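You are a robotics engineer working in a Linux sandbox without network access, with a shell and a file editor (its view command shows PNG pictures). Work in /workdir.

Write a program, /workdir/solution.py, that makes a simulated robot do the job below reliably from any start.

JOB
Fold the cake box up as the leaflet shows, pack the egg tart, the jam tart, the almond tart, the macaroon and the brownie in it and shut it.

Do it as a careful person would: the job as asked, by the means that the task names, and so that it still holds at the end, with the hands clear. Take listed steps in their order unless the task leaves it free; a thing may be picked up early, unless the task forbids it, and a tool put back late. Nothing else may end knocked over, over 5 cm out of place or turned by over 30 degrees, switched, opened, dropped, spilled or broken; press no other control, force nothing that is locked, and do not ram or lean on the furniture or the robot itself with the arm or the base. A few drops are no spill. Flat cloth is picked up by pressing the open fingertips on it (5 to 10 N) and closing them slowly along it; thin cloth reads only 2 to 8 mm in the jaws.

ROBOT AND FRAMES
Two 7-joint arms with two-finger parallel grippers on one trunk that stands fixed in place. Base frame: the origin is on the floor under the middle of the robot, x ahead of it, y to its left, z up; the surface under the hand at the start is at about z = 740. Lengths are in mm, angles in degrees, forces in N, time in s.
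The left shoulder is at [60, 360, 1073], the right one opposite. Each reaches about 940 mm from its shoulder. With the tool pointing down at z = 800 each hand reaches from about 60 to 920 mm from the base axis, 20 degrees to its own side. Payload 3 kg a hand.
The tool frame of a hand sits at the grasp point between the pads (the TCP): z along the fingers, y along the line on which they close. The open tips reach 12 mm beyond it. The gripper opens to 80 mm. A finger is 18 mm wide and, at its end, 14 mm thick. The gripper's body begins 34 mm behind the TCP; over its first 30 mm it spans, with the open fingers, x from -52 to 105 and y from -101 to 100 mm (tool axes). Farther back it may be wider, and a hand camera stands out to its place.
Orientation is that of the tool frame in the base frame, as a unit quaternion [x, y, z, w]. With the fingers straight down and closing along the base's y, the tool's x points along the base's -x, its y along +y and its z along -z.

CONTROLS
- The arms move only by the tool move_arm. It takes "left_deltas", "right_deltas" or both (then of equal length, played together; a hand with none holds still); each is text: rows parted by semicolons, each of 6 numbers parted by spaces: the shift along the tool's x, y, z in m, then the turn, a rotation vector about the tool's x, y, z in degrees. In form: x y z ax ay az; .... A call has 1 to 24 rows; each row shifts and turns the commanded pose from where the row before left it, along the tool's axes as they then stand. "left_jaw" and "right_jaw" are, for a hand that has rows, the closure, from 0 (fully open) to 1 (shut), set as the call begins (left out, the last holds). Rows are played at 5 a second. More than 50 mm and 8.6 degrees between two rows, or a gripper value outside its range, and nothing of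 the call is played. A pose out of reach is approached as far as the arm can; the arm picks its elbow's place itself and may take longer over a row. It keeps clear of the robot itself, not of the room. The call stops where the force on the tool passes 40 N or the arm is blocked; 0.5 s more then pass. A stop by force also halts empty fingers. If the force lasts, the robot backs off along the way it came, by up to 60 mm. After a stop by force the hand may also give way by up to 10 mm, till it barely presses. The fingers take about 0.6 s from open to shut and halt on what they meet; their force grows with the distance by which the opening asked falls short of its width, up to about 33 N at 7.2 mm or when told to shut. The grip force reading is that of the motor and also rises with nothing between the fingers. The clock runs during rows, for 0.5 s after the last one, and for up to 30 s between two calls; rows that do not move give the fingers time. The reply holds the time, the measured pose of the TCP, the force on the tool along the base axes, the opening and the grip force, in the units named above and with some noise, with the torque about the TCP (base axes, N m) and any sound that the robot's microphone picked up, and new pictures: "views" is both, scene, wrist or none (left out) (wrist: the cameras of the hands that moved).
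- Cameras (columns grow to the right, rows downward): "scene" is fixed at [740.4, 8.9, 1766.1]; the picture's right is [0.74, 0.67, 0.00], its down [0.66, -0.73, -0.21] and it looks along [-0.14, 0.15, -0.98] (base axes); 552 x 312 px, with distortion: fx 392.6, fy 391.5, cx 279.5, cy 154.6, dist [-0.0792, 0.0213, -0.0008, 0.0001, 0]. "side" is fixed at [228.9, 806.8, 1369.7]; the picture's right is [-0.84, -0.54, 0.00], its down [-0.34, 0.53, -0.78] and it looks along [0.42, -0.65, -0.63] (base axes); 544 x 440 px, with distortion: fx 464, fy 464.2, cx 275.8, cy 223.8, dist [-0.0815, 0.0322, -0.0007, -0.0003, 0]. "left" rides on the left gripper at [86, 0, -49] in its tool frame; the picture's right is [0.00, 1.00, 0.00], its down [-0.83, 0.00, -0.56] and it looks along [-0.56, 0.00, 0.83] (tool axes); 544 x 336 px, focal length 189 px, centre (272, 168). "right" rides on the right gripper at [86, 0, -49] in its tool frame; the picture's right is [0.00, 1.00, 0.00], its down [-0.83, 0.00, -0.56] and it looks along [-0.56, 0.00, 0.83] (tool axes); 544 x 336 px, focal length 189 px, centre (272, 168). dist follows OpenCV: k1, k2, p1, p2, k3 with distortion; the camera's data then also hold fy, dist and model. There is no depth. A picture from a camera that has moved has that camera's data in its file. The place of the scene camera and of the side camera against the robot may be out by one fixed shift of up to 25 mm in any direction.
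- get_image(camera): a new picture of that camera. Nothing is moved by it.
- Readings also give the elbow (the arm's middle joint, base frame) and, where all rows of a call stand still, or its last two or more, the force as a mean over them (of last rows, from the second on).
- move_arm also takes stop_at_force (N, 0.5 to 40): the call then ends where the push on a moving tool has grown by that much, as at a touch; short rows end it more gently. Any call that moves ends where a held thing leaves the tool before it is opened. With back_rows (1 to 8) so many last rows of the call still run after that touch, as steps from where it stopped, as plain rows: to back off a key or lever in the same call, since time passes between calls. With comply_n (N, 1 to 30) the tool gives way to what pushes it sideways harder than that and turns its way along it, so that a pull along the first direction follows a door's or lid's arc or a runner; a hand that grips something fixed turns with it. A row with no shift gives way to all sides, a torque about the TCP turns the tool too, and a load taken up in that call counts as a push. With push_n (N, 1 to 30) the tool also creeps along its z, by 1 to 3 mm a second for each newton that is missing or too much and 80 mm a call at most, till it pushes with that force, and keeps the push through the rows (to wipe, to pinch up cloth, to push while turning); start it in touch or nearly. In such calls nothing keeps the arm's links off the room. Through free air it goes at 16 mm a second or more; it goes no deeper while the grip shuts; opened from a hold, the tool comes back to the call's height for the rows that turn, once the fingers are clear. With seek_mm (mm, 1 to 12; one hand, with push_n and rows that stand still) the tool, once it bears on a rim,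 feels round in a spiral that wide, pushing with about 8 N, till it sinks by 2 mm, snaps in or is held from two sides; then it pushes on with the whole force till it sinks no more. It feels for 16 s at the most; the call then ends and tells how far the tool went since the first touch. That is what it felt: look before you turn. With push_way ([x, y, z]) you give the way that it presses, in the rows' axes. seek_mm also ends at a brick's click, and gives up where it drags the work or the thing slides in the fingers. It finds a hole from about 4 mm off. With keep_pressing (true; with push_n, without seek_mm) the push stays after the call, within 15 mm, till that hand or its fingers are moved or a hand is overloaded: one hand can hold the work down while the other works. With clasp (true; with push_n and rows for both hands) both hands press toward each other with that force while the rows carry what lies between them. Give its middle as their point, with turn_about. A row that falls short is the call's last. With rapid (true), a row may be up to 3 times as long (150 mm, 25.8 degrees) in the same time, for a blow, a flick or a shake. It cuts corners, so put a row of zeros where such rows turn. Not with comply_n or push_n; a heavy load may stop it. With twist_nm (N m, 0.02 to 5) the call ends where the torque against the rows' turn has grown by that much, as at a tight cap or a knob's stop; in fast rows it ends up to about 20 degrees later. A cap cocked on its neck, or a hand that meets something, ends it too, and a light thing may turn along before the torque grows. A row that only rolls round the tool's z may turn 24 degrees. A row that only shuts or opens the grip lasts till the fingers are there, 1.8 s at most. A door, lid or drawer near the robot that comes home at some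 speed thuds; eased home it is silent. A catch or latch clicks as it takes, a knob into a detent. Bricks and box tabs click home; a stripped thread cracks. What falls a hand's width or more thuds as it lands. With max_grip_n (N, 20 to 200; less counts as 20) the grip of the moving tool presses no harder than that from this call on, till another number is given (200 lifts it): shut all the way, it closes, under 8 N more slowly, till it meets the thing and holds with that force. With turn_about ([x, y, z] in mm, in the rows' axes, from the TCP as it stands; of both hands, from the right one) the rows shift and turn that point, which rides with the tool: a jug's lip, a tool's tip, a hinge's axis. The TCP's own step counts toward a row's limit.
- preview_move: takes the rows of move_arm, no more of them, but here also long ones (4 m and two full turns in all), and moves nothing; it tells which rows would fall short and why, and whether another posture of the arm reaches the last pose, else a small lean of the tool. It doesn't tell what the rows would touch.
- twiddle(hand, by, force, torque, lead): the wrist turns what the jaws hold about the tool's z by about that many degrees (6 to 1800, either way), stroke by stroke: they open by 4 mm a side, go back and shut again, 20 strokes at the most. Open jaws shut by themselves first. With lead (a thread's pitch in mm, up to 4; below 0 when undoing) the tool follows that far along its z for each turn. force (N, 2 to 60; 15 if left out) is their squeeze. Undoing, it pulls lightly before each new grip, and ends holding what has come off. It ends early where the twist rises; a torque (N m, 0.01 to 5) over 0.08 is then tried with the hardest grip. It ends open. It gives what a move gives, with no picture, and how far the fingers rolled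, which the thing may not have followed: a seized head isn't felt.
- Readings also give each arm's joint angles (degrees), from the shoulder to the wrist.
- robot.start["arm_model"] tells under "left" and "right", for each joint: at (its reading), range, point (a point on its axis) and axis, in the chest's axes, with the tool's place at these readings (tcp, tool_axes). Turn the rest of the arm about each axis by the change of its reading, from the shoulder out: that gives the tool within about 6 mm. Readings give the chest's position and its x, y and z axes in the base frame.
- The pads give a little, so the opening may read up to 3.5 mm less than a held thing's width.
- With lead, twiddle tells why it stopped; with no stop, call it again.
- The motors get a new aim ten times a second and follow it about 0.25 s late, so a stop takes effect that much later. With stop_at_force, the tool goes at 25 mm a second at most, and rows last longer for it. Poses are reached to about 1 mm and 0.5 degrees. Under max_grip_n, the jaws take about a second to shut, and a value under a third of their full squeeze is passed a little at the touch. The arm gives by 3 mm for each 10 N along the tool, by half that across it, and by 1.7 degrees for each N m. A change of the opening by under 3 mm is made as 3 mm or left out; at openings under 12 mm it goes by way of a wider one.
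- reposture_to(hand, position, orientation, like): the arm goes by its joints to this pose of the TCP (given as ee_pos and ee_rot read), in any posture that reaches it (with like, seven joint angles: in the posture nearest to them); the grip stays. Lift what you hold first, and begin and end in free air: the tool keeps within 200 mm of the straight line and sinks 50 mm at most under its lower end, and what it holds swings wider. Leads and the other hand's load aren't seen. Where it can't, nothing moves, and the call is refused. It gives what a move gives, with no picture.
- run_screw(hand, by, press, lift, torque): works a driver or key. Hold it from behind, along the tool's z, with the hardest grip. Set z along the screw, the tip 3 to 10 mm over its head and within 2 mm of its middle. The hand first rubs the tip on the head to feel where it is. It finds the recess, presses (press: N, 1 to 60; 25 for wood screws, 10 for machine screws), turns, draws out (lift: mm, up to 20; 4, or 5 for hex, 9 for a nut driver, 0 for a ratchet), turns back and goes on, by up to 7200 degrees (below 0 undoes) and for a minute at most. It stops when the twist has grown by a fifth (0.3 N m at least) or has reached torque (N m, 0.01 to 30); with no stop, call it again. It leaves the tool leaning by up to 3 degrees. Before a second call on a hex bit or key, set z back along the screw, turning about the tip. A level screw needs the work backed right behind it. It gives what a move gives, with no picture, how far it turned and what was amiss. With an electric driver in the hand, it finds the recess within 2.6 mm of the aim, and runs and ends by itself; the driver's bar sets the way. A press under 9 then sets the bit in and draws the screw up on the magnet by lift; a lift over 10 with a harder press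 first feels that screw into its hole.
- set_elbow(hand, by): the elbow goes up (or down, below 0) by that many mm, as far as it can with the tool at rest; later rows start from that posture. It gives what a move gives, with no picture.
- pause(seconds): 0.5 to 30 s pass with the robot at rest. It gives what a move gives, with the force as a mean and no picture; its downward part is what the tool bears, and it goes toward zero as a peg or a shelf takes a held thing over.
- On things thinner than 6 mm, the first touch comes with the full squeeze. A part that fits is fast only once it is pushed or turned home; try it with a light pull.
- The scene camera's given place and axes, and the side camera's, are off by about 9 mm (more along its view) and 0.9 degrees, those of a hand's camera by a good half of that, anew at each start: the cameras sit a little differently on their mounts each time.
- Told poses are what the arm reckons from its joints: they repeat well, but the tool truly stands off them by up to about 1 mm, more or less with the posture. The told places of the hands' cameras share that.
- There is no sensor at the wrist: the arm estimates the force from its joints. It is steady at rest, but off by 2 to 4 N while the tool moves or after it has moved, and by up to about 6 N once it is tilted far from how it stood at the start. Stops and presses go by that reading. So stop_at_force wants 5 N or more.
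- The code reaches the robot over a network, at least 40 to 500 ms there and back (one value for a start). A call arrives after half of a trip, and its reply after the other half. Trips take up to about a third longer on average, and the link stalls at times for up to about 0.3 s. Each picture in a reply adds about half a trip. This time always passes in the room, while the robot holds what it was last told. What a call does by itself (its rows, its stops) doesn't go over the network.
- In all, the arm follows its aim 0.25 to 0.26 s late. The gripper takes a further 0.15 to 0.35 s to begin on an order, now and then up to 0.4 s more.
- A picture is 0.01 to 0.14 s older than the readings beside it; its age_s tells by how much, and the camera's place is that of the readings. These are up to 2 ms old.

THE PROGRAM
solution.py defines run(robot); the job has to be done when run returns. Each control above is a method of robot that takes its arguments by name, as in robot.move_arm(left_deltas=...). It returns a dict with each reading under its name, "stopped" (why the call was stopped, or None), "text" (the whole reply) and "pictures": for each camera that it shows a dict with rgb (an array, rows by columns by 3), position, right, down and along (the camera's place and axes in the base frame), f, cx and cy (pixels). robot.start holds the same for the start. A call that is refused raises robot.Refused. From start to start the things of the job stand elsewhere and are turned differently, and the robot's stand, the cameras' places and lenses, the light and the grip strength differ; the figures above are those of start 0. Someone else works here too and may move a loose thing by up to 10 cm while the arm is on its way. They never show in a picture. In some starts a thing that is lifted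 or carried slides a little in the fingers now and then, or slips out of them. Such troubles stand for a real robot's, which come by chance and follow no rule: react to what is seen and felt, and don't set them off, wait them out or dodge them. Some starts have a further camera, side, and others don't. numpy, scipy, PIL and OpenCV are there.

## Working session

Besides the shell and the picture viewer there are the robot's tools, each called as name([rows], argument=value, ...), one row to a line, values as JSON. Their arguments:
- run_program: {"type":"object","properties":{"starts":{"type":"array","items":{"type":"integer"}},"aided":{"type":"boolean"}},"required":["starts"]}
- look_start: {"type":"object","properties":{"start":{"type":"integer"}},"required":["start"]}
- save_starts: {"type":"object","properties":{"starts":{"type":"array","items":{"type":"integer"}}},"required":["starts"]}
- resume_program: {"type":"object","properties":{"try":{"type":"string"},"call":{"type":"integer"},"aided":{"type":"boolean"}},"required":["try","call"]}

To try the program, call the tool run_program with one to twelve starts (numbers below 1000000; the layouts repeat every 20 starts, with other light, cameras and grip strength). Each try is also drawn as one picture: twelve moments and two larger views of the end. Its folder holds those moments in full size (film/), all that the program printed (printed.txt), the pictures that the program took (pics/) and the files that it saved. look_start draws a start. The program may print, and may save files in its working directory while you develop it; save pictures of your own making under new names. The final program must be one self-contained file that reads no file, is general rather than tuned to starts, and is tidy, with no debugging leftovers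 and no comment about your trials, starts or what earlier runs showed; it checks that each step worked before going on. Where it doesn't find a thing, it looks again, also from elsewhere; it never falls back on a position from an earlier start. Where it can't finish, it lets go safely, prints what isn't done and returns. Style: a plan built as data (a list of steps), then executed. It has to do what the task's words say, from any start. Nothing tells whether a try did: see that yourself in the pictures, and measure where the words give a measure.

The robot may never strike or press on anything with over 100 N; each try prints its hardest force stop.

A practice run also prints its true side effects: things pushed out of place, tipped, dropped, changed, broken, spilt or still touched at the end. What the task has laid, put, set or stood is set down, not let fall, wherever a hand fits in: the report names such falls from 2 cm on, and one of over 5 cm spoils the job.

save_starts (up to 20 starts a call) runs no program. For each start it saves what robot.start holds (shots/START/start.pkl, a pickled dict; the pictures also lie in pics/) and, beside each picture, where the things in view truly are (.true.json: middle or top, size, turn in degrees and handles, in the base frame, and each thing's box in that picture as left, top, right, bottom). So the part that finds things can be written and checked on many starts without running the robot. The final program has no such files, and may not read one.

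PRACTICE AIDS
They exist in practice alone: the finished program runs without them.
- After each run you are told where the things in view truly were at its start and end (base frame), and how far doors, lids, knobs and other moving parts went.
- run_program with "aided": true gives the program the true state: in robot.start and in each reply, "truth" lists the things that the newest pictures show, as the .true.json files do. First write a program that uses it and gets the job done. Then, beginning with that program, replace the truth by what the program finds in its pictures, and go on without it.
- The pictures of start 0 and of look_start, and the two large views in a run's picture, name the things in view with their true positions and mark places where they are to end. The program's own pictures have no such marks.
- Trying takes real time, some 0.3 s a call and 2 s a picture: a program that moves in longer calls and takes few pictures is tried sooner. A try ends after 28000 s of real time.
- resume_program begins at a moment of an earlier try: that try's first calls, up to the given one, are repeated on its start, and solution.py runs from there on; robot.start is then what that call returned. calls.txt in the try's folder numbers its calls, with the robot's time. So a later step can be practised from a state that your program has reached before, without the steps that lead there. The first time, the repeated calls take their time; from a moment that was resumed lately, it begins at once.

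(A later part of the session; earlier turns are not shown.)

```bash
cd /workdir && cat dev/hook.py; cat build; cat lg; cat sm; cat ed.py; cat mock2.py; ls dev runs | head -150
```

```text
# ================= dev hook =================
import sys, pickle, time, base64
np.set_printoptions(precision=1, suppress=True, linewidth=220)
SH={'left side':'LS','right side':'RS','left front ear':'LF','right front ear':'RF','left back ear':'LB','right back ear':'RB','front wall':'FW','wall top':'WT','inner wall':'IW','back wall':'BW','lid':'LID','left lid wing':'LW','right lid wing':'RW','lid flap':'FL'}
LOG=open('log.txt','w')
def log(*a): print(*a,file=LOG,flush=True)
def where():
    f=sys._getframe(1); out=[]
    while f:
        n=f.f_code.co_name
        if f.f_globals is globals() and n not in('move','go','call','where','run','carry_out','view','lf','settle'): out.append(f'{n}:{f.f_lineno}')
        f=f.f_back
    return '<'.join(out[:3])
class Spy:
    def __init__(s,robot,n=0):
        s.r=robot; s.start=robot.start; s.Refused=robot.Refused; s.n=n; s.job=None; s.T={}; s.seen={}; s.clock=0; s.last=robot.start
    def __getattr__(s,name):
        def call(**k):
            try: r=getattr(s.r,name)(**k)
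            except s.Refused as e:
                log('REFUSED',name,where(),str(e)[:200]); raise
            s.n+=1; s.clock=r.get('clock',s.clock); s.last=r
            if 'truth' in r and r.get('pictures'):
                s.seen={t['name']:t for t in r['truth']}; s.T.update(s.seen)
            if name in('move_arm','set_elbow','reposture_to'):
              for h in('left','right'):
                if h+'_deltas' not in k and k.get('hand')!=h: continue
                p,R=frame_of(s.job.box); q=R.T@(np.array(r[h+'_ee_pos'])-p)
                notes=[l[:160] for l in r['text'].split('\n') if not l.startswith(('clock','left_','right_','chest','left joints allow','right joints allow','stops so far','stopped in'))]
                log(f"  {s.n} t{s.clock:.0f} {h[0]} {where()} n{k.get(h+'_deltas','').count(';')+1} p{q} F{R.T@np.array(r[h+'_contact_force'])} o{r[h+'_opening']:.0f}/{r[h+'_grasp_force']:.0f} q{np.round(r[h+'_joint angles']).astype(int)}",'STOP '+str(r['stopped'])[:80] if r['stopped'] else '',*notes)
              if WATCH and any(w in where() for w in WATCH) and name=='move_arm':
                for c in WATCHCAM: s.snap('',c)
            elif name=='get_image' and 'snap' not in where(): log(f"  {s.n} t{s.clock:.0f} pic {k['camera']} {where()}")
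            return r
        return call
    def truth(s):
        b=s.seen.get('cake box',{})
        return f"{b.get('centre')} {b.get('yaw')} tilt{b.get('tilt')} "+' '.join(f"{SH[n[9:]]}={s.seen[n]['now']:.0f}" for n in sorted(s.seen) if n[9:] in SH and abs(s.seen[n]['now'])>0.5)
    def snap(s,tag,*cams):
        for c in cams or('scene',):
            try: s.get_image(camera=c)
            except s.Refused: continue
            log('SNAP',tag,c,s.truth())
def est(b): return f"[{b['x']:.1f}, {b['y']:.1f}] {b['yaw']:.1f} "+' '.join(f'{SH[h]}={b[h]:.0f}' for h in sorted(HINGES) if abs(b[h])>0.5)
_lf=Job.look
def lf(s,*a,**k):
    t=time.process_time()
    try:
        v=_lf(s,*a,**k); log('LOOK est',est(s.box),f'agree {agreement(s.box,[v],card(PANELS),100):.2f} cpu {time.process_time()-t:.1f}'); return v
    finally:
        if s.arms.robot.seen: log('     tru',s.arms.robot.truth())
Job.look=lf
_spot=Job.spot
def sp(s,name,*a):
    r=_spot(s,name,*a); t=s.arms.robot.seen.get(name,{})
    log('SPOT',name,r and np.array([r[k] for k in('x','y','z','yaw')]),'tru',t.get('centre'),t.get('yaw'),t.get('tilt')); return r
Job.spot=sp
_la=look_alike
def look_alike(a,b):
    c=b-a; c-=np.clip(np.median(c),-.25,.25); name=sys._getframe(1).f_locals['name']; t=SPY.seen.get(name,{})
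    log('HELD',name,'%.2f'%np.median(np.linalg.norm(c,axis=1)),'tru',t and np.array(t['centre'])-SPY.job.arms.measured('right').p,t.get('tilt')); return _la(a,b)
_le=lid_elevation
def lid_elevation(st,views):
    r=_le(st,views); log('LID elevation',r,'tru',SPY.truth()); return r
_print=print
def print(*a,**k):
    _print(*a,**k)
    if 'file' not in k: log('PRINT',*a)
def dump(job): return {**{k:v for k,v in vars(job).items() if k!='arms'},'aim':{h:tuple(p) for h,p in job.arms.aim.items()},'reply':{k:v for k,v in job.arms.reply.items() if k.startswith(('left_','right_'))}}
WATCH=(); WATCHCAM=("right",); STATE=None; FIRST=0; LAST=99; CALL=0
def run(robot):
    global SPY
    SPY=spy=Spy(robot,CALL); states={}
    if STATE: d=pickle.loads(base64.b64decode(STATE)); spy.start=d.pop('reply')
    job=spy.job=Job(spy)
    if STATE:
        job.arms.aim={h:Pose(*p) for h,p in d.pop('aim').items()}; vars(job).update(d)
    for number,step in enumerate(PLAN):
        if number<FIRST: continue
        states[number]=(spy.n,pickle.dumps(dump(job))); pickle.dump(states,open('states.pkl','wb'))
        if number>LAST: break
        log(f'STEP {number} call {spy.n} t{spy.clock:.0f} {step.what}')
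        if not carry_out(job,step):
            print('FAILED at step',number,'call',spy.n); return
        if number==0: log('edge',job.edge,'pastries',job.pastries,'est',est(job.box),np.array([job.box[k] for k in MOUNT['left']+MOUNT['right']]))
    if EXPERIMENT: EXPERIMENT(job,spy)
    print('done, calls',spy.n)
EXPERIMENT=None
#!/usr/bin/env python3
"""build [final] | [last=N] [from=runs/DIR:STEP] [exp=name]"""
import sys,glob,pickle,base64
src=''.join(open(f).read() for f in sorted(glob.glob('/workdir/src/[a-g]_*.py')))
o=dict(a.split('=') for a in sys.argv[1:] if '=' in a)
if 'final' not in sys.argv:
    src+=open('/workdir/dev/hook.py').read()
    if 'last' in o: src+=f"LAST={o['last']}\n"
    if 'from' in o:
        d,s=o['from'].split(':'); n,st=pickle.load(open(f'/workdir/runs/{d}/states.pkl','rb'))[int(s)]
        src+=f"STATE={base64.b64encode(st)!r}; FIRST={s}; CALL={n}\n"; print('resume',d,'call',n)
    if 'exp' in o: src+=open(f"/workdir/dev/{o['exp']}.py").read()
compile(src,'solution.py','exec'); open('/workdir/solution.py','w').write(src)
#!/bin/bash
# lg DIR [fromstep] : compact log
awk -v s="STEP ${2:-0} " 'index($0,s)==1{p=1} p||s=="STEP 0 "' /workdir/runs/$1/log.txt | sed 's/ q\[[^]]*\]//; s/travel:[0-9]*<//; s/  */ /g; s/\[ /[/g; s/SNAP  *[a-z]* //; s/ tilt0//' | cut -c1-${3:-150}
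#!/bin/bash
# sm RUN : one-line-per-event summary of all starts of a run
for d in /workdir/runs/$1_start*; do echo "== $(basename $d): $(grep -c . $d/log.txt) lines, last $(grep '^STEP' $d/log.txt | tail -1 | cut -c1-60)"; awk '/^STEP/{s=$2} /PRINT|LID elev|REFUSED/{print "  s" s, substr($0,1,170)} /STOP/ && !/held thing/{i=index($0,"STOP"); print "  s" s, $1,$3,$4, substr($0,i,70)}' $d/log.txt; done
class Src:
    def __init__(s,n): import glob; s.p=glob.glob(f'/workdir/src/{n}_*.py')[0]; s.t=open(s.p).read()
    def __enter__(s): return s
    def __exit__(s,e,*a):
        if e is None: open(s.p,'w').write(s.t)
    def rep(s,a,b,n=1):
        assert s.t.count(a)==n or (n==0 and a in s.t),(s.t.count(a),a); s.t=s.t.replace(a,b)
    def span(s,a,b,new):
        assert s.t.count(a)==1,(s.t.count(a),a); i=s.t.index(a); j=s.t.index(b,i+1); s.t=s.t[:i]+new+s.t[j:]
"""dry run of the final-style program with ideal vision: python3 mock2.py layouts..."""
import sys,glob,numpy as np
import kin
from tools import load,truth
exec(''.join(open(f).read() for f in sorted(glob.glob('/workdir/src/[a-g]_*.py'))))
EDGE=dict(zip(range(20),[391,441,341,391,441,441,391,494,391,494,494,494,341,341,391,391,441,391,494,391]))
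class M:
    class Refused(Exception): pass
    def __init__(s,st):
        s.q={h:np.array(st[h+'_joint angles'],float) for h in('left','right')}; s.T={h:kin.frames(h,s.q[h])[-1] for h in s.q}; s.op={'left':80,'right':80}
        s.n=0; s.t=0; s.start=s.rep(); s.bad={}; s.step=''
    def rep(s):
        d=dict(stopped=None,text='',clock=0)
        for h in s.q: d.update({h+'_ee_pos':s.T[h][:3,3].copy(),h+'_ee_rot':Rotation.from_matrix(s.T[h][:3,:3]).as_quat(),h+'_contact_force':np.zeros(3),h+'_opening':s.op[h],h+'_grasp_force':30})
        return d
    def move_arm(s,**k):
        s.n+=1; h='left' if 'left_deltas' in k else 'right'; r=np.array([[float(v) for v in r.split()] for r in k[h+'_deltas'].split(';')]); s.t+=len(r)*.2+.85
        if h+'_jaw' in k: s.op[h]=80*(1-k[h+'_jaw'])
        worst=(999,); err=0; lim=(99,0); fl=(99,''); o='left' if h=='right' else 'right'; Co=None
        for i in range(len(r)):
            assert np.linalg.norm(r[i,:3])<=.05 and np.linalg.norm(r[i,3:])<=8.6,r[i]
            D=np.eye(4); D[:3,3]=r[i,:3]*1000; D[:3,:3]=Rotation.from_rotvec(r[i,3:],degrees=True).as_matrix(); s.T[h]=s.T[h]@D
            s.q[h],e,a=kin.ik(h,s.q[h],s.T[h][:3,3],s.T[h][:3,:3]); 
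            if max(e,a)>1.5:
                best=min((kin.reach(h,s.T[h][:3,3],s.T[h][:3,:3],np.array(kin.AM[h]['at'])+np.array([-.5*d,0,d,0,0,0,t]),8) for d in(0,-40,40) for t in(0,60)),key=lambda r:max(r[1:]))
                if max(best[1:])<max(e,a): s.bad.setdefault((s.step,h[0],'reposture',''),''); s.q[h],e,a=best
            err=max(err,e,a); m=np.minimum(s.q[h]-kin.LO,kin.HI-s.q[h]); lim=min(lim,(round(m.min()),m.argmin()+1))
            if i%5==4 or i==len(r)-1 and len(r)>2:
                C=kin.cloud(h,s.q[h],s.op[h]); fl=min(fl,kin.floor(C))
                if np.linalg.norm(s.T[h][:3,3]-s.T[o][:3,3])<450: Co=Co or kin.cloud(o,s.q[o],s.op[o]); worst=min(worst,kin.clearance(C,Co))
        f=sys._getframe(1); lines=[]
        while f: 
            if f.f_code.co_filename=='<string>' and f.f_code.co_name not in('move','go','travel'): lines.append(f'{f.f_code.co_name}:{f.f_lineno}')
            f=f.f_back
        for bad,txt in((worst[0]<25,f'clear{worst}'),(err>1.5,f'err{err:.0f}'),(lim[0]<5,f'lim{lim[0]}j{lim[1]}'),(fl[0]<6,f'floor{fl}')):
            if bad: s.bad.setdefault((s.step,h[0],lines[0],txt[:3]),txt)
        return s.rep()
def dry(n):
    st=load(n); T=truth(n); m=M(st); job=Job(m); job.arms.clicks=2; b=T['cake box']; G=globals()
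    feet={k:vec(*T[k]['centre'][:2],BOARD) for k in PASTRIES}
    Arms.view=lambda s,h:type('V',(),dict(tool=s.measured(h)))
    Job.find_blank=lambda s:s.box.update(x=b['centre'][0],y=b['centre'][1],yaw=b['yaw'])
    G['fit']=G['search_place']=lambda *a,**k:None; G['agreement']=lambda *a,**k:0 if ('up the front' in m.full or 'lock' in m.full) and a[0]['front wall']==0 else 1; G['slots_open']=lambda *a:'lock' not in m.full; G['find_table_edge']=lambda *a:EDGE[n]
    G['find_pastry']=lambda st,v,name,*a:{**st,**dict(zip('xyz',job.pastries.get(name,feet[name]))),'yaw':T[name]['yaw']}
    G['find_pastries']=lambda st,v,names,*a:{k:find_pastry(st,v,k) for k in names}
    Job.spot=lambda s,name,*a:find_pastry(s.box,0,name); Job.held=lambda s,*a:0
    def sv(box,views,shape,ranges,*a):
        for h in ranges:
            if h in BENDS: box[h]=(76 if 'left' in h else 58) if 'side' in h and h+' upright' not in m.full and box[h]!=85 else BENDS[h].wanted
            elif h=='front wall': box[h]=90 if 'lock' in m.full else 52
            elif h=='inner wall': box[h]=98 if box['wall top']>80 else 20
    G['search_values']=sv; G['lid_elevation']=lambda *a:180
    for s in PLAN:
        m.step=s.what[:22]; m.full=s.what; t=m.t; s.action(job)
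        if 0: print(s.what,round(m.t-t))
    print('layout',n,'edge',EDGE[n],'pmax',job.board_side,m.n,'calls',round(m.t),'s')
    agg={}
    for k,v in m.bad.items():
        if k[3] not in('flo',): agg.setdefault(k[0],[]).append(f'{k[1]} {k[2]} {v}'.replace("'","").replace(', ',','))
    for k,v in agg.items(): print('   ',k,'|','; '.join(v[:4]))
for a in sys.argv[1:]: dry(int(a))
dev:
base0.py
e1.py
e10.py
e11.py
e12.py
e13.py
e14.py
e15.py
e16.py
e17.py
e18.py
e19.py
e2.py
e20.py
e21.py
e22.py
e23.py
e24.py
e25.py
e26.py
e27.py
e28.py
e3.py
e4.py
e5.py
e6.py
e7.py
e8.py
e9.py
hhook_ok.py
hook.py
lib.py
w1.py
w2.py
w3.py
w4.py
w5.py
w6.py
w7.py
wshut.py

runs:
002_start0
003_start10
004_start10
005_start10
006_start10
007_start10
008_start10
009_start10
010_start10
011_start10
012_start10
013_start10
014_start10
015_start10
016_start10
017_start10
018_start10
019_start10
020_start10
021_start10
022_start10
023_start10
024_start10
025_start10
026_start10
027_start10
028_start10
029_start10
030_start10
031_start10
032_start10
033_start10
034_start10
035_start10
036_start10
037_start10
038_start10
039_start10
040_start10
041_start12
041_start15
041_start4
041_start7
042_start13
042_start17
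042_start3
043_start3
044_start13
044_start37
045_start10
045_start11
045_start12
045_start3
046_start3
047_start3
048_start3
049_start10
049_start11
049_start12
050_start10
051_start10
052_start10
053_start10
053_start12
053_start3
055_start10
056_start10
057_start10
058_start10
059_start10
060_start1
060_start11
060_start12
060_start2
060_start3
060_start5
061_start1
061_start11
061_start12
061_start19
061_start2
061_start3
061_start4
061_start5
```

```bash
cd /workdir && ./lg 061_start1 22 190 | head -70; echo; ./lg 061_start11 22 190 | head -45; cat dev/wshut.py
```

```text
STEP 22 call 518 t897 shut the lid
 519 t899 r pinch:784<prop_lid:1383 n6 p[-87.1 -31. 84.9] F[-0.7 -1.3 0.2] o54/0 
 520 t901 r pinch:785<prop_lid:1383<swing_lid:1393 n4 p[-86.7 -25.4 40. ] F[-0.9 -0.7 -0.1] o54/0 
 521 t902 r pinch:787<prop_lid:1383<swing_lid:1393 n4 p[-86.7 -25.7 40. ] F[-0.8 -1. 0.1] o3/34 
 522 t908 l prop_lid:1385<swing_lid:1393 n24 p[-10.1 344. 124.6] F[-0.7 -1.6 0. ] o0/24 
 523 t910 l prop_lid:1385<swing_lid:1393 n5 p[-11.6 357.8 67.4] F[-1.1 -1. -0.3] o0/24 
 524 t911 r prop_lid:1386<swing_lid:1393<shut:1413 n6 p[-86.6 -33.7 52.4] F[-1.6 -0.1 -2.1] o3/34 
[584.0, 147.0, 758.0] 2.0 tilt10 FW=90 IW=97 LB=89 LF=90 LW=90 LS=90 LID=-1 FL=67 WT=82
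 526 t914 l prop_lid:1387<swing_lid:1393<shut:1413 n7 p[-11.2 301.1 46. ] F[-2.3 -0.3 -1.2] o0/24 
[585.0, 147.0, 758.0] 2.0 tilt10 FW=90 IW=97 LB=89 LF=90 LW=90 LS=90 LID=-1 FL=67 WT=82
 528 t916 r set_down:797<prop_lid:1388<swing_lid:1393 n6 p[-86.1 -25.2 41. ] F[-1.6 -2.3 -1.2] o3/34 
 529 t917 r unpinch:811<prop_lid:1389<swing_lid:1393 n1 p[-86.2 -25.1 40.4] F[-2.5 -2.1 -1.1] o40/0 
 530 t918 r unpinch:812<prop_lid:1389<swing_lid:1393 n3 p[-86.7 -34. 99.9] F[-0. -1. -0.4] o40/0 
 531 t924 r swing_lid:1396<shut:1413 n24 p[-22.6 -86.7 114.8] F[-2.1 -0.1 -2.3] o60/0 
[585.0, 149.0, 741.0] 1.0 FW=90 IW=97 LF=90 LW=90 FL=67 RF=90 RW=90 WT=82
 533 t926 r swing_lid:1396<shut:1413 n6 p[-13. -96.1 71.8] F[-2. -0. -1.] o60/0 
[585.0, 149.0, 741.0] 1.0 FW=90 IW=97 LF=90 LW=90 FL=67 RF=90 RW=90 WT=82
 535 t928 r swing_lid:1397<shut:1413 n6 p[-13.4 -97.3 64.1] F[-2.7 -1.8 19. ] o60/0 
[585.0, 149.0, 741.0] 1.0 FW=90 IW=97 LF=90 LW=90 FL=67 RF=90 RW=90 WT=82
 537 t934 l swing_lid:1399<shut:1413 n24 p[-10.7 150.8 179.2] F[-1.8 -0.6 1. ] o0/24 
[585.0, 149.0, 741.0] 2.0 FW=90 IW=97 LF=90 LW=90 LID=8 FL=67 RF=90 RW=90 WT=82
 539 t940 l swing_lid:1399<shut:1413 n24 p[-9.8 1.8 108.9] F[-2.3 0.3 -1.4] o0/24 
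[585.0, 149.0, 741.0] 2.0 FW=90 IW=97 LF=90 LW=90 LID=65 FL=67 RF=90 RW=90 WT=82
 541 t942 r swing_lid:1402<shut:1413 n3 p[-12.8 -96.1 67. ] F[-1. -1. -2.7] o60/0 
[585.0, 149.0, 741.0] 2.0 FW=90 IW=97 LF=90 LW=90 LID=65 FL=67 RF=90 RW=90 WT=82
 543 t943 r swing_lid:1403<shut:1413 n4 p[-13.2 -159.8 97.1] F[-0.8 0.3 -1.3] o60/0 
[585.0, 149.0, 741.0] 2.0 FW=90 IW=97 LF=90 LW=90 LS=90 LID=65 FL=67 RW=90 WT=82
 545 t949 r park:773<swing_lid:1404 n24 p[-2.1 -224.1 178.4] F[-0.7 -0.2 -1.3] o60/0 
 546 t950 r park:773<swing_lid:1404 n4 p[-1.1 -235.4 189.1] F[-1.2 -0.8 -1.1] o60/0 
 547 t952 r shut:1414 n4 p[-0.7 -184.1 75.6] F[-0.9 -0.2 -0.7] o0/25 
[585.0, 149.0, 741.0] 2.0 FW=90 IW=97 LW=90 LS=90 LID=65 FL=67 RW=90 WT=82
 549 t954 l shut:1415 n4 p[-9.5 -4. 95.5] F[-1.9 0.6 -0.8] o0/23 
[585.0, 148.0, 741.0] 2.0 FW=90 IW=97 LW=90 LS=90 LID=73 FL=67 RW=90 WT=82
 551 t956 r shut:1416 n2 p[-0.1 -126.9 83.6] F[-2.4 0.2 -1.5] o0/25 
[585.0, 148.0, 741.0] 2.0 FW=90 IW=97 LF=90 LW=90 LID=73 FL=67 RF=90 RW=90 WT=82
 553 t960 r shut:1417 n10 p[-0.5 -89. 73.2] F[-0.7 -2.8 -0.2] o0/25 
[585.0, 153.0, 741.0] 2.0 FW=90 IW=97 LF=90 LW=90 LID=79 FL=92 RF=90 RW=90 WT=82
 555 t962 l shut:1418 n5 p[-9. -6.2 90.6] F[-5.7 1.1 15. ] o0/24 
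[585.0, 154.0, 741.0] 2.0 FW=89 IW=97 LF=90 LW=90 LID=81 FL=88 RF=90 RW=90 WT=82
 557 t963 r shut:1419 n4 p[-0.6 -104.2 71.5] F[-2.2 -0.5 -0.7] o0/25 
[585.0, 154.0, 741.0] 2.0 FW=89 IW=97 LF=90 LW=90 LID=81 FL=88 RF=90 RW=90 WT=82
 559 t964 r shut:1420 n3 p[-1.5 -184. 95.6] F[0.2 -0.5 -0.7] o0/25 
[585.0, 154.0, 741.0] 2.0 FW=89 IW=97 LF=90 LW=90 LS=90 LID=81 FL=88 RW=90 WT=82
 561 t967 l shut:1421 n10 p[-7.5 -6.6 90.4] F[-4.9 0. 10.4] o6/0 STOP stopped in row 7 (left hand): the force on the tool passed its limit at 46 N (th
[588.0, 154.0, 741.0] 2.0 FW=89 IW=89 LF=90 LW=90 LS=90 LID=81 FL=88 RW=90 WT=90
PRINT Could not shut the lid: the left arm stopped: stopped in row 7 (left hand): the force on the tool passed its limit at 46 N (the readings are from after the stop); the commanded pose is
 563 t968 r release:834<let_go:820 n1 p[-0.9 -184. 95.2] F[-0.3 -1.1 -2.1] o0/25 
 564 t970 r release:835<let_go:820 n6 p[-1. -220. 156.3] F[-1.2 -1.8 -2. ] o0/25 
 565 t971 r park:773<let_go:820 n3 p[-0.4 -235.4 191.1] F[-0.6 -0.3 -1.8] o0/25 
 566 t972 l release:834<let_go:820 n1 p[-7.8 -6.6 90.3] F[-2.4 0.6 3.2] o0/1 
 567 t974 l release:835<let_go:820 n6 p[-9. 38.9 142.6] F[-1.5 -0.4 -1.8] o0/0 
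 568 t979 l park:773<let_go:820 n24 p[-1.7 213.3 184.8] F[0.3 -0.6 -1.5] o0/0 
 569 t981 l park:773<let_go:820 n3 p[-0.8 235.4 190.4] F[-1.6 1.1 -1.9] o0/0 
 570 t985 l picture:840<measure_lid:1429 n14 p[-46.4 -55.1 224.6] F[0.5 -1.2 -2.3] o0/0 
 571 t985 pic left picture:841<measure_lid:1429<look_at_lid:1435
 572 t986 l picture:840<measure_lid:1429 n4 p[-44.8 55.1 224.8] F[0.3 -0.2 -3. ] o0/0 
 573 t986 pic left picture:841<measure_lid:1429<look_at_lid:1435
 574 t990 l park:773<measure_lid:1430 n14 p[0.3 234.1 190.8] F[-0.2 -0.3 -1.9] o0/0 
LID elevation 167.0 tru [589.0, 154.0, 741.0] 2.0 BW=86 LB=89 LW=90 LS=90 LID=81 FL=88 RW=90 WT=90
 575 t994 r picture:840<look:853 n14 p[-45.6 -69.7 165.2] F[0.4 -1.7 0. ] o0/25 
 576 t994 pic right picture:841<look:853<look_at_lid:1436
LOOK est [589.9, 153.0] 2.6 BW=88 FW=89 IW=98 LB=89 LF=90 LW=92 LS=90 LID=79 FL=66 RB=90 RF=90 RW=88 RS=90 WT=82 agree 0.61 cpu 0.1
 tru [589.0, 154.0, 741.0] 2.0 FW=89 IW=89 LF=90 LW=90 LS=90 LID=81 FL=88 RF=90 WT=90
 577 t997 r park:773<look_at_lid:1437 n14 p[1. -235.1 190.5] F[-2.5 0.1 -0.6] o0/25 
 578 t999 r shut:1414 n4 p[1.4 -183.7 76.6] F[-0.3 -0.2 -0.3] o0/25 
[589.0, 154.0, 741.0] 2.0 FW=89 IW=89 LF=90 LID=81 FL=88 RF=90 RW=90 WT=90
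 580 t1004 l shut:1415 n24 p[-10.1 27.4 118. ] F[-2.1 -0.5 -3.7] o0/0 
[589.0, 154.0, 741.0] 2.0 BW=86 FW=89 IW=89 LW=90 LID=81 FL=88 RW=90 WT=90
 582 t1006 l shut:1415 n6 p[-11.5 -3.7 95.5] F[-0.2 -0.2 -0.4] o0/0 
[589.0, 154.0, 741.0] 2.0 FW=89 IW=89 LW=90 LS=90 LID=81 FL=88 RW=90 WT=90

STEP 22 call 498 t934 shut the lid
 499 t937 r pinch:784<prop_lid:1383 n6 p[-86.5 -31.3 86. ] F[-0.3 -0.1 1.4] o54/0 
 500 t939 r pinch:785<prop_lid:1383<swing_lid:1393 n4 p[-86.3 -24.9 40.9] F[-2.5 -1.2 1.6] o54/0 
 501 t941 r pinch:787<prop_lid:1383<swing_lid:1393 n4 p[-86.3 -25. 41. ] F[-2.8 -1.5 3. ] o3/23 
 502 t947 l prop_lid:1385<swing_lid:1393 n24 p[-9.6 345.4 123.4] F[-0.2 1.5 0.6] o0/19 
 503 t948 l prop_lid:1385<swing_lid:1393 n5 p[-11.8 358.1 66.4] F[0. 2.3 1.4] o0/18 
 504 t950 r prop_lid:1386<swing_lid:1393<shut:1413 n6 p[-86.5 -33.3 52.7] F[-0.9 -0.1 -0.5] o3/22 
[592.0, 182.0, 758.0] 1.0 tilt10 FW=90 IW=97 LB=89 LF=90 LW=93 LS=90 LID=-1 FL=69 WT=82
 506 t953 l prop_lid:1387<swing_lid:1393<shut:1413 n7 p[-10.8 301.1 46. ] F[0.8 1.5 1.5] o0/18 
[592.0, 182.0, 758.0] 1.0 tilt10 FW=90 IW=97 LB=89 LF=90 LW=93 LS=90 LID=-1 FL=69 WT=82
 508 t955 r set_down:797<prop_lid:1388<swing_lid:1393 n6 p[-86.3 -25. 41.1] F[-0.1 -0.9 0.9] o3/22 
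 509 t957 r unpinch:811<prop_lid:1389<swing_lid:1393 n1 p[-86.4 -24.6 41.1] F[-1.3 0. 1.3] o40/0 
 510 t958 r unpinch:812<prop_lid:1389<swing_lid:1393 n3 p[-86.6 -33.2 100.8] F[-0. -1.3 0.8] o40/0 
 511 t964 r swing_lid:1396<shut:1413 n24 p[-23. -86.5 115. ] F[-1.8 -1.3 2. ] o60/0 
[593.0, 184.0, 741.0] 0.0 FW=90 IW=97 LF=90 LW=93 FL=69 RF=90 RW=92 WT=82
 513 t966 r swing_lid:1396<shut:1413 n6 p[-11.8 -95.3 72.9] F[-1.6 -1. 2.7] o60/0 
[593.0, 184.0, 741.0] 0.0 FW=90 IW=97 LF=90 LW=93 FL=69 RF=90 RW=92 WT=82
 515 t968 r swing_lid:1397<shut:1413 n6 p[-12.9 -97.7 58.8] F[-2.3 -1.8 6.1] o60/0 
[593.0, 184.0, 741.0] 0.0 FW=90 IW=97 LF=90 LW=93 FL=69 RF=90 RW=92 WT=82
 517 t974 l swing_lid:1399<shut:1413 n24 p[-11.5 151.9 178.5] F[0.7 2.5 0.4] o0/19 
[593.0, 185.0, 741.0] 0.0 FW=90 IW=97 LF=90 LW=93 LID=8 FL=69 RF=90 RW=92 WT=82
 519 t980 l swing_lid:1399<shut:1413 n24 p[-10.4 2.2 107.3] F[0.2 2.8 1.3] o0/18 
[593.0, 182.0, 741.0] 0.0 FW=90 IW=97 LF=90 LW=93 LID=66 FL=69 RF=91 RW=92 WT=82
 521 t982 r swing_lid:1402<shut:1413 n3 p[-12.5 -95.9 68.3] F[-1.1 -1. 0.8] o60/0 
[593.0, 184.0, 741.0] 0.0 FW=90 IW=97 LF=90 LW=93 LID=66 FL=69 RF=90 RW=92 WT=82
 523 t984 r swing_lid:1403<shut:1413 n4 p[-12.6 -159.5 97.3] F[-2. -1.1 3. ] o60/0 
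[593.0, 184.0, 741.0] 0.0 FW=90 IW=97 LF=90 LW=93 LS=90 LID=66 FL=69 RW=92 WT=82
 525 t990 r park:773<swing_lid:1404 n24 p[-1.7 -224. 179.1] F[-1.9 0.2 0.6] o60/0 
 526 t992 r park:773<swing_lid:1404 n4 p[-0.2 -235.4 189.9] F[-0.9 -2. 1.2] o60/0 
 527 t994 r shut:1414 n4 p[-0.3 -184.3 76.6] F[0.7 -1. 1.6] o0/18 
[593.0, 184.0, 741.0] 0.0 BW=90 FW=90 IW=97 LW=93 LS=90 LID=66 FL=69 RW=92 WT=82
 529 t996 l shut:1415 n4 p[-11. -3.8 94.8] F[1.4 1.1 1.6] o0/18 
[593.0, 183.0, 741.0] 1.0 FW=90 IW=97 LF=90 LW=93 LS=90 LID=74 FL=69 RW=92 WT=82
 531 t998 r shut:1416 n2 p[-0.3 -126.1 84.1] F[-0.6 -1.9 0.9] o0/18 
[593.0, 183.0, 741.0] 1.0 FW=90 IW=97 LF=90 LW=93 LID=74 FL=69 RF=90 RW=92 WT=82
 533 t1001 r shut:1417 n10 p[-0.4 -88.4 74.4] F[-1.9 -2.5 1.3] o0/18 
[593.0, 188.0, 741.0] 1.0 FW=90 IW=97 LF=90 LW=93 LS=90 LID=80 FL=83 RF=90 WT=82
 535 t1003 l shut:1418 n5 p[-11. -5.4 91.7] F[-4. 5.3 21.1] o0/18 
[593.0, 188.0, 741.0] 1.0 FW=89 IW=97 LF=90 LW=93 LS=90 LID=81 FL=80 RF=90 WT=82
 537 t1005 r shut:1419 n4 p[-0.5 -104.4 71.5] F[-1.1 -0.3 2.6] o0/18 
[593.0, 188.0, 741.0] 1.0 FW=90 IW=97 LF=90 LW=93 LS=90 LID=83 FL=64 RF=90 WT=82
 539 t1007 r shut:1420 n3 p[-0.6 -184.7 95.8] F[-0.7 -0.5 1.7] o0/18 
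[593.0, 188.0, 741.0] 1.0 FW=90 IW=97 LF=90 LW=93 LS=90 LID=83 FL=64 RW=92 WT=82
 541 t1010 l shut:1421 n10 p[-11.4 -10.1 68.6] F[-5. 2.5 18.7] o0/18 
[593.0, 188.0, 741.0] 1.0 FW=90 IW=97 LF=90 LW=93 LS=90 LID=89 FL=7 RW=92 WT=82
WATCH=('swing_lid','shut:'); WATCHCAM=('scene',)
```

```bash
cd /workdir && ./lg 059_start10 22 190 | head -60
```

```text
STEP 22 call 477 t947 shut the lid
 478 t950 r pinch:731<prop_lid:1311 n6 p[-86.4 -31.3 85.1] F[0.5 1.5 -0.3] o54/0 
 479 t952 r pinch:732<prop_lid:1311<shut:1322 n4 p[-86.4 -25.4 40.5] F[2.8 2.3 1.7] o54/0 
 480 t954 r pinch:734<prop_lid:1311<shut:1322 n4 p[-86.4 -25.5 40.8] F[2.5 1.7 1.3] o3/44 
 481 t960 l prop_lid:1313<shut:1322 n24 p[-25.9 344.1 123.7] F[2.7 -1.3 -1.7] o0/34 
 482 t962 l prop_lid:1313<shut:1322 n5 p[-30.6 357.1 67. ] F[2.4 -1.7 -1.2] o0/34 
 483 t964 r prop_lid:1314<shut:1322 n6 p[-86. -33.8 52.3] F[0.7 1.1 0.1] o3/44 
[598.0, 110.0, 758.0] 1.0 tilt10 FW=90 IW=97 LB=90 LF=90 LW=92 LS=90 LID=-2 FL=68 WT=82
 485 t966 l prop_lid:1315<shut:1322 n7 p[-30.9 301. 46. ] F[1.9 -0.8 -1.5] o0/34 
[598.0, 110.0, 758.0] 1.0 tilt10 FW=90 IW=97 LB=90 LF=90 LW=92 LS=90 LID=-2 FL=68 WT=82
 487 t969 r prop_lid:1316<shut:1322 n6 p[-85.8 -25.2 40.8] F[-0.8 0.1 0.9] o3/44 
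[598.0, 112.0, 742.0] 1.0 FW=90 IW=97 LB=90 LF=90 LW=92 LS=90 FL=68 WT=82
 489 t971 r unpinch:751<prop_lid:1317<shut:1322 n1 p[-85.9 -24.9 40.8] F[0.5 0.5 0.8] o40/0 
 490 t972 r unpinch:752<prop_lid:1317<shut:1322 n3 p[-86.8 -33.5 100.5] F[0.5 2.3 -0.6] o40/0 
 491 t974 r shut:1324 n7 p[-20.2 -88.1 74.1] F[0.5 -0.1 0.4] o60/0 
[598.0, 112.0, 741.0] 1.0 FW=90 IW=97 LF=90 LW=92 LS=90 FL=68 RF=90 WT=82
 493 t977 r shut:1325 n5 p[-20.3 -88.4 66.8] F[0.3 3.2 13.9] o60/1 
[598.0, 112.0, 741.0] 1.0 FW=90 IW=97 LF=90 LW=92 LS=90 FL=68 RF=90 WT=82
 495 t983 l shut:1326 n24 p[-30.7 150. 184.7] F[4.2 -0. -1.3] o0/34 
[598.0, 112.0, 742.0] 1.0 FW=90 IW=97 LF=90 LW=92 LS=90 LID=8 FL=68 RF=90 WT=82
 497 t987 l shut:1326 n13 p[-31.3 35.8 145.4] F[3. -0.1 -0.9] o0/34 
[598.0, 112.0, 741.0] 1.0 FW=90 IW=97 LF=90 LW=92 LS=90 LID=37 FL=68 RF=90 WT=82
 499 t989 r shut:1328 n3 p[-19.2 -88.3 70.9] F[0.9 2. 0.6] o60/0 
[598.0, 112.0, 741.0] 1.0 FW=90 IW=97 LF=90 LW=92 LS=90 LID=37 FL=68 RF=90 WT=82
 501 t991 r shut:1333 n3 p[19.9 -184.3 76. ] F[0.7 1.1 0.6] o0/34 
[598.0, 111.0, 741.0] 2.0 FW=90 IW=97 LF=90 LW=92 LID=36 FL=68 RF=90 RW=92 WT=82
 503 t994 l shut:1334 n9 p[-31.6 -4.3 96.8] F[1.1 2.1 0.1] o0/34 
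[598.0, 108.0, 741.0] 2.0 FW=90 IW=97 LF=90 LW=92 LS=90 LID=71 FL=68 RF=90 WT=82
 505 t996 r shut:1335 n2 p[20. -126.4 83.2] F[0.7 1.3 -0.5] o0/34 
[598.0, 108.0, 741.0] 2.0 FW=90 IW=97 LF=90 LW=92 LS=90 LID=71 FL=68 RF=90 WT=82
 507 t999 r shut:1336 n10 p[20.1 -88.8 73.4] F[0.2 -0.9 0.3] o0/34 
[598.0, 108.0, 741.0] 2.0 FW=90 IW=97 LF=90 LW=92 LS=90 LID=76 FL=108 RF=90 WT=82
 509 t1002 l shut:1337 n5 p[-32.3 -7.3 87.2] F[0.8 0.8 -0.6] o0/34 
[597.0, 112.0, 741.0] 4.0 FW=90 IW=97 LF=90 LW=92 LS=90 LID=82 FL=102 RF=90 WT=82
 511 t1004 r shut:1338 n4 p[20.9 -103.9 71.8] F[1.1 1.3 1.6] o0/34 
[597.0, 113.0, 741.0] 4.0 FW=89 IW=97 LF=90 LW=92 LS=90 LID=82 FL=91 RF=90 WT=82
 513 t1006 r shut:1339 n3 p[19.1 -183.9 95.8] F[-0.5 0.2 -1.2] o0/34 
[597.0, 113.0, 741.0] 4.0 FW=89 IW=97 LB=89 LF=90 LW=92 LS=90 LID=82 FL=91 WT=82
 515 t1009 l shut:1340 n10 p[-32.1 -10.6 65.5] F[2.2 -1. 1.4] o0/34 
[597.0, 113.0, 741.0] 4.0 FW=90 IW=97 LB=89 LF=90 LW=91 LS=90 LID=93 FL=87 WT=82
 517 t1011 l shut:1341 n5 p[-32. -10.3 115.2] F[1.1 -0.3 -2.1] o0/34 
[597.0, 113.0, 741.0] 4.0 FW=90 IW=97 LF=90 LW=91 LS=90 LID=93 FL=87 RF=90 WT=82
 519 t1013 r park:720<shut:1342 n4 p[-0.3 -235.6 189.4] F[1.6 0.8 0.8] o0/34 
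 520 t1017 l picture:774<look_for:788 n16 p[-46.4 -0.5 166.7] F[1.5 -0.7 -0.4] o0/34 
 521 t1017 pic left picture:775<look_for:788<look:781
LOOK est [598.0, 114.3] 4.0 BW=86 FW=87 IW=98 LB=92 LF=90 LW=91 LS=91 LID=82 FL=67 RB=89 RF=88 RW=92 RS=91 WT=82 agree 0.71 cpu 0.4
 tru [597.0, 113.0, 741.0] 4.0 FW=90 IW=97 LB=89 LF=90 LW=91 LS=90 LID=93 FL=87 WT=82
 522 t1022 l park:720<shut:1345 n13 p[0.2 235.3 189.5] F[-0.6 -1. 0.6] o0/34 
```

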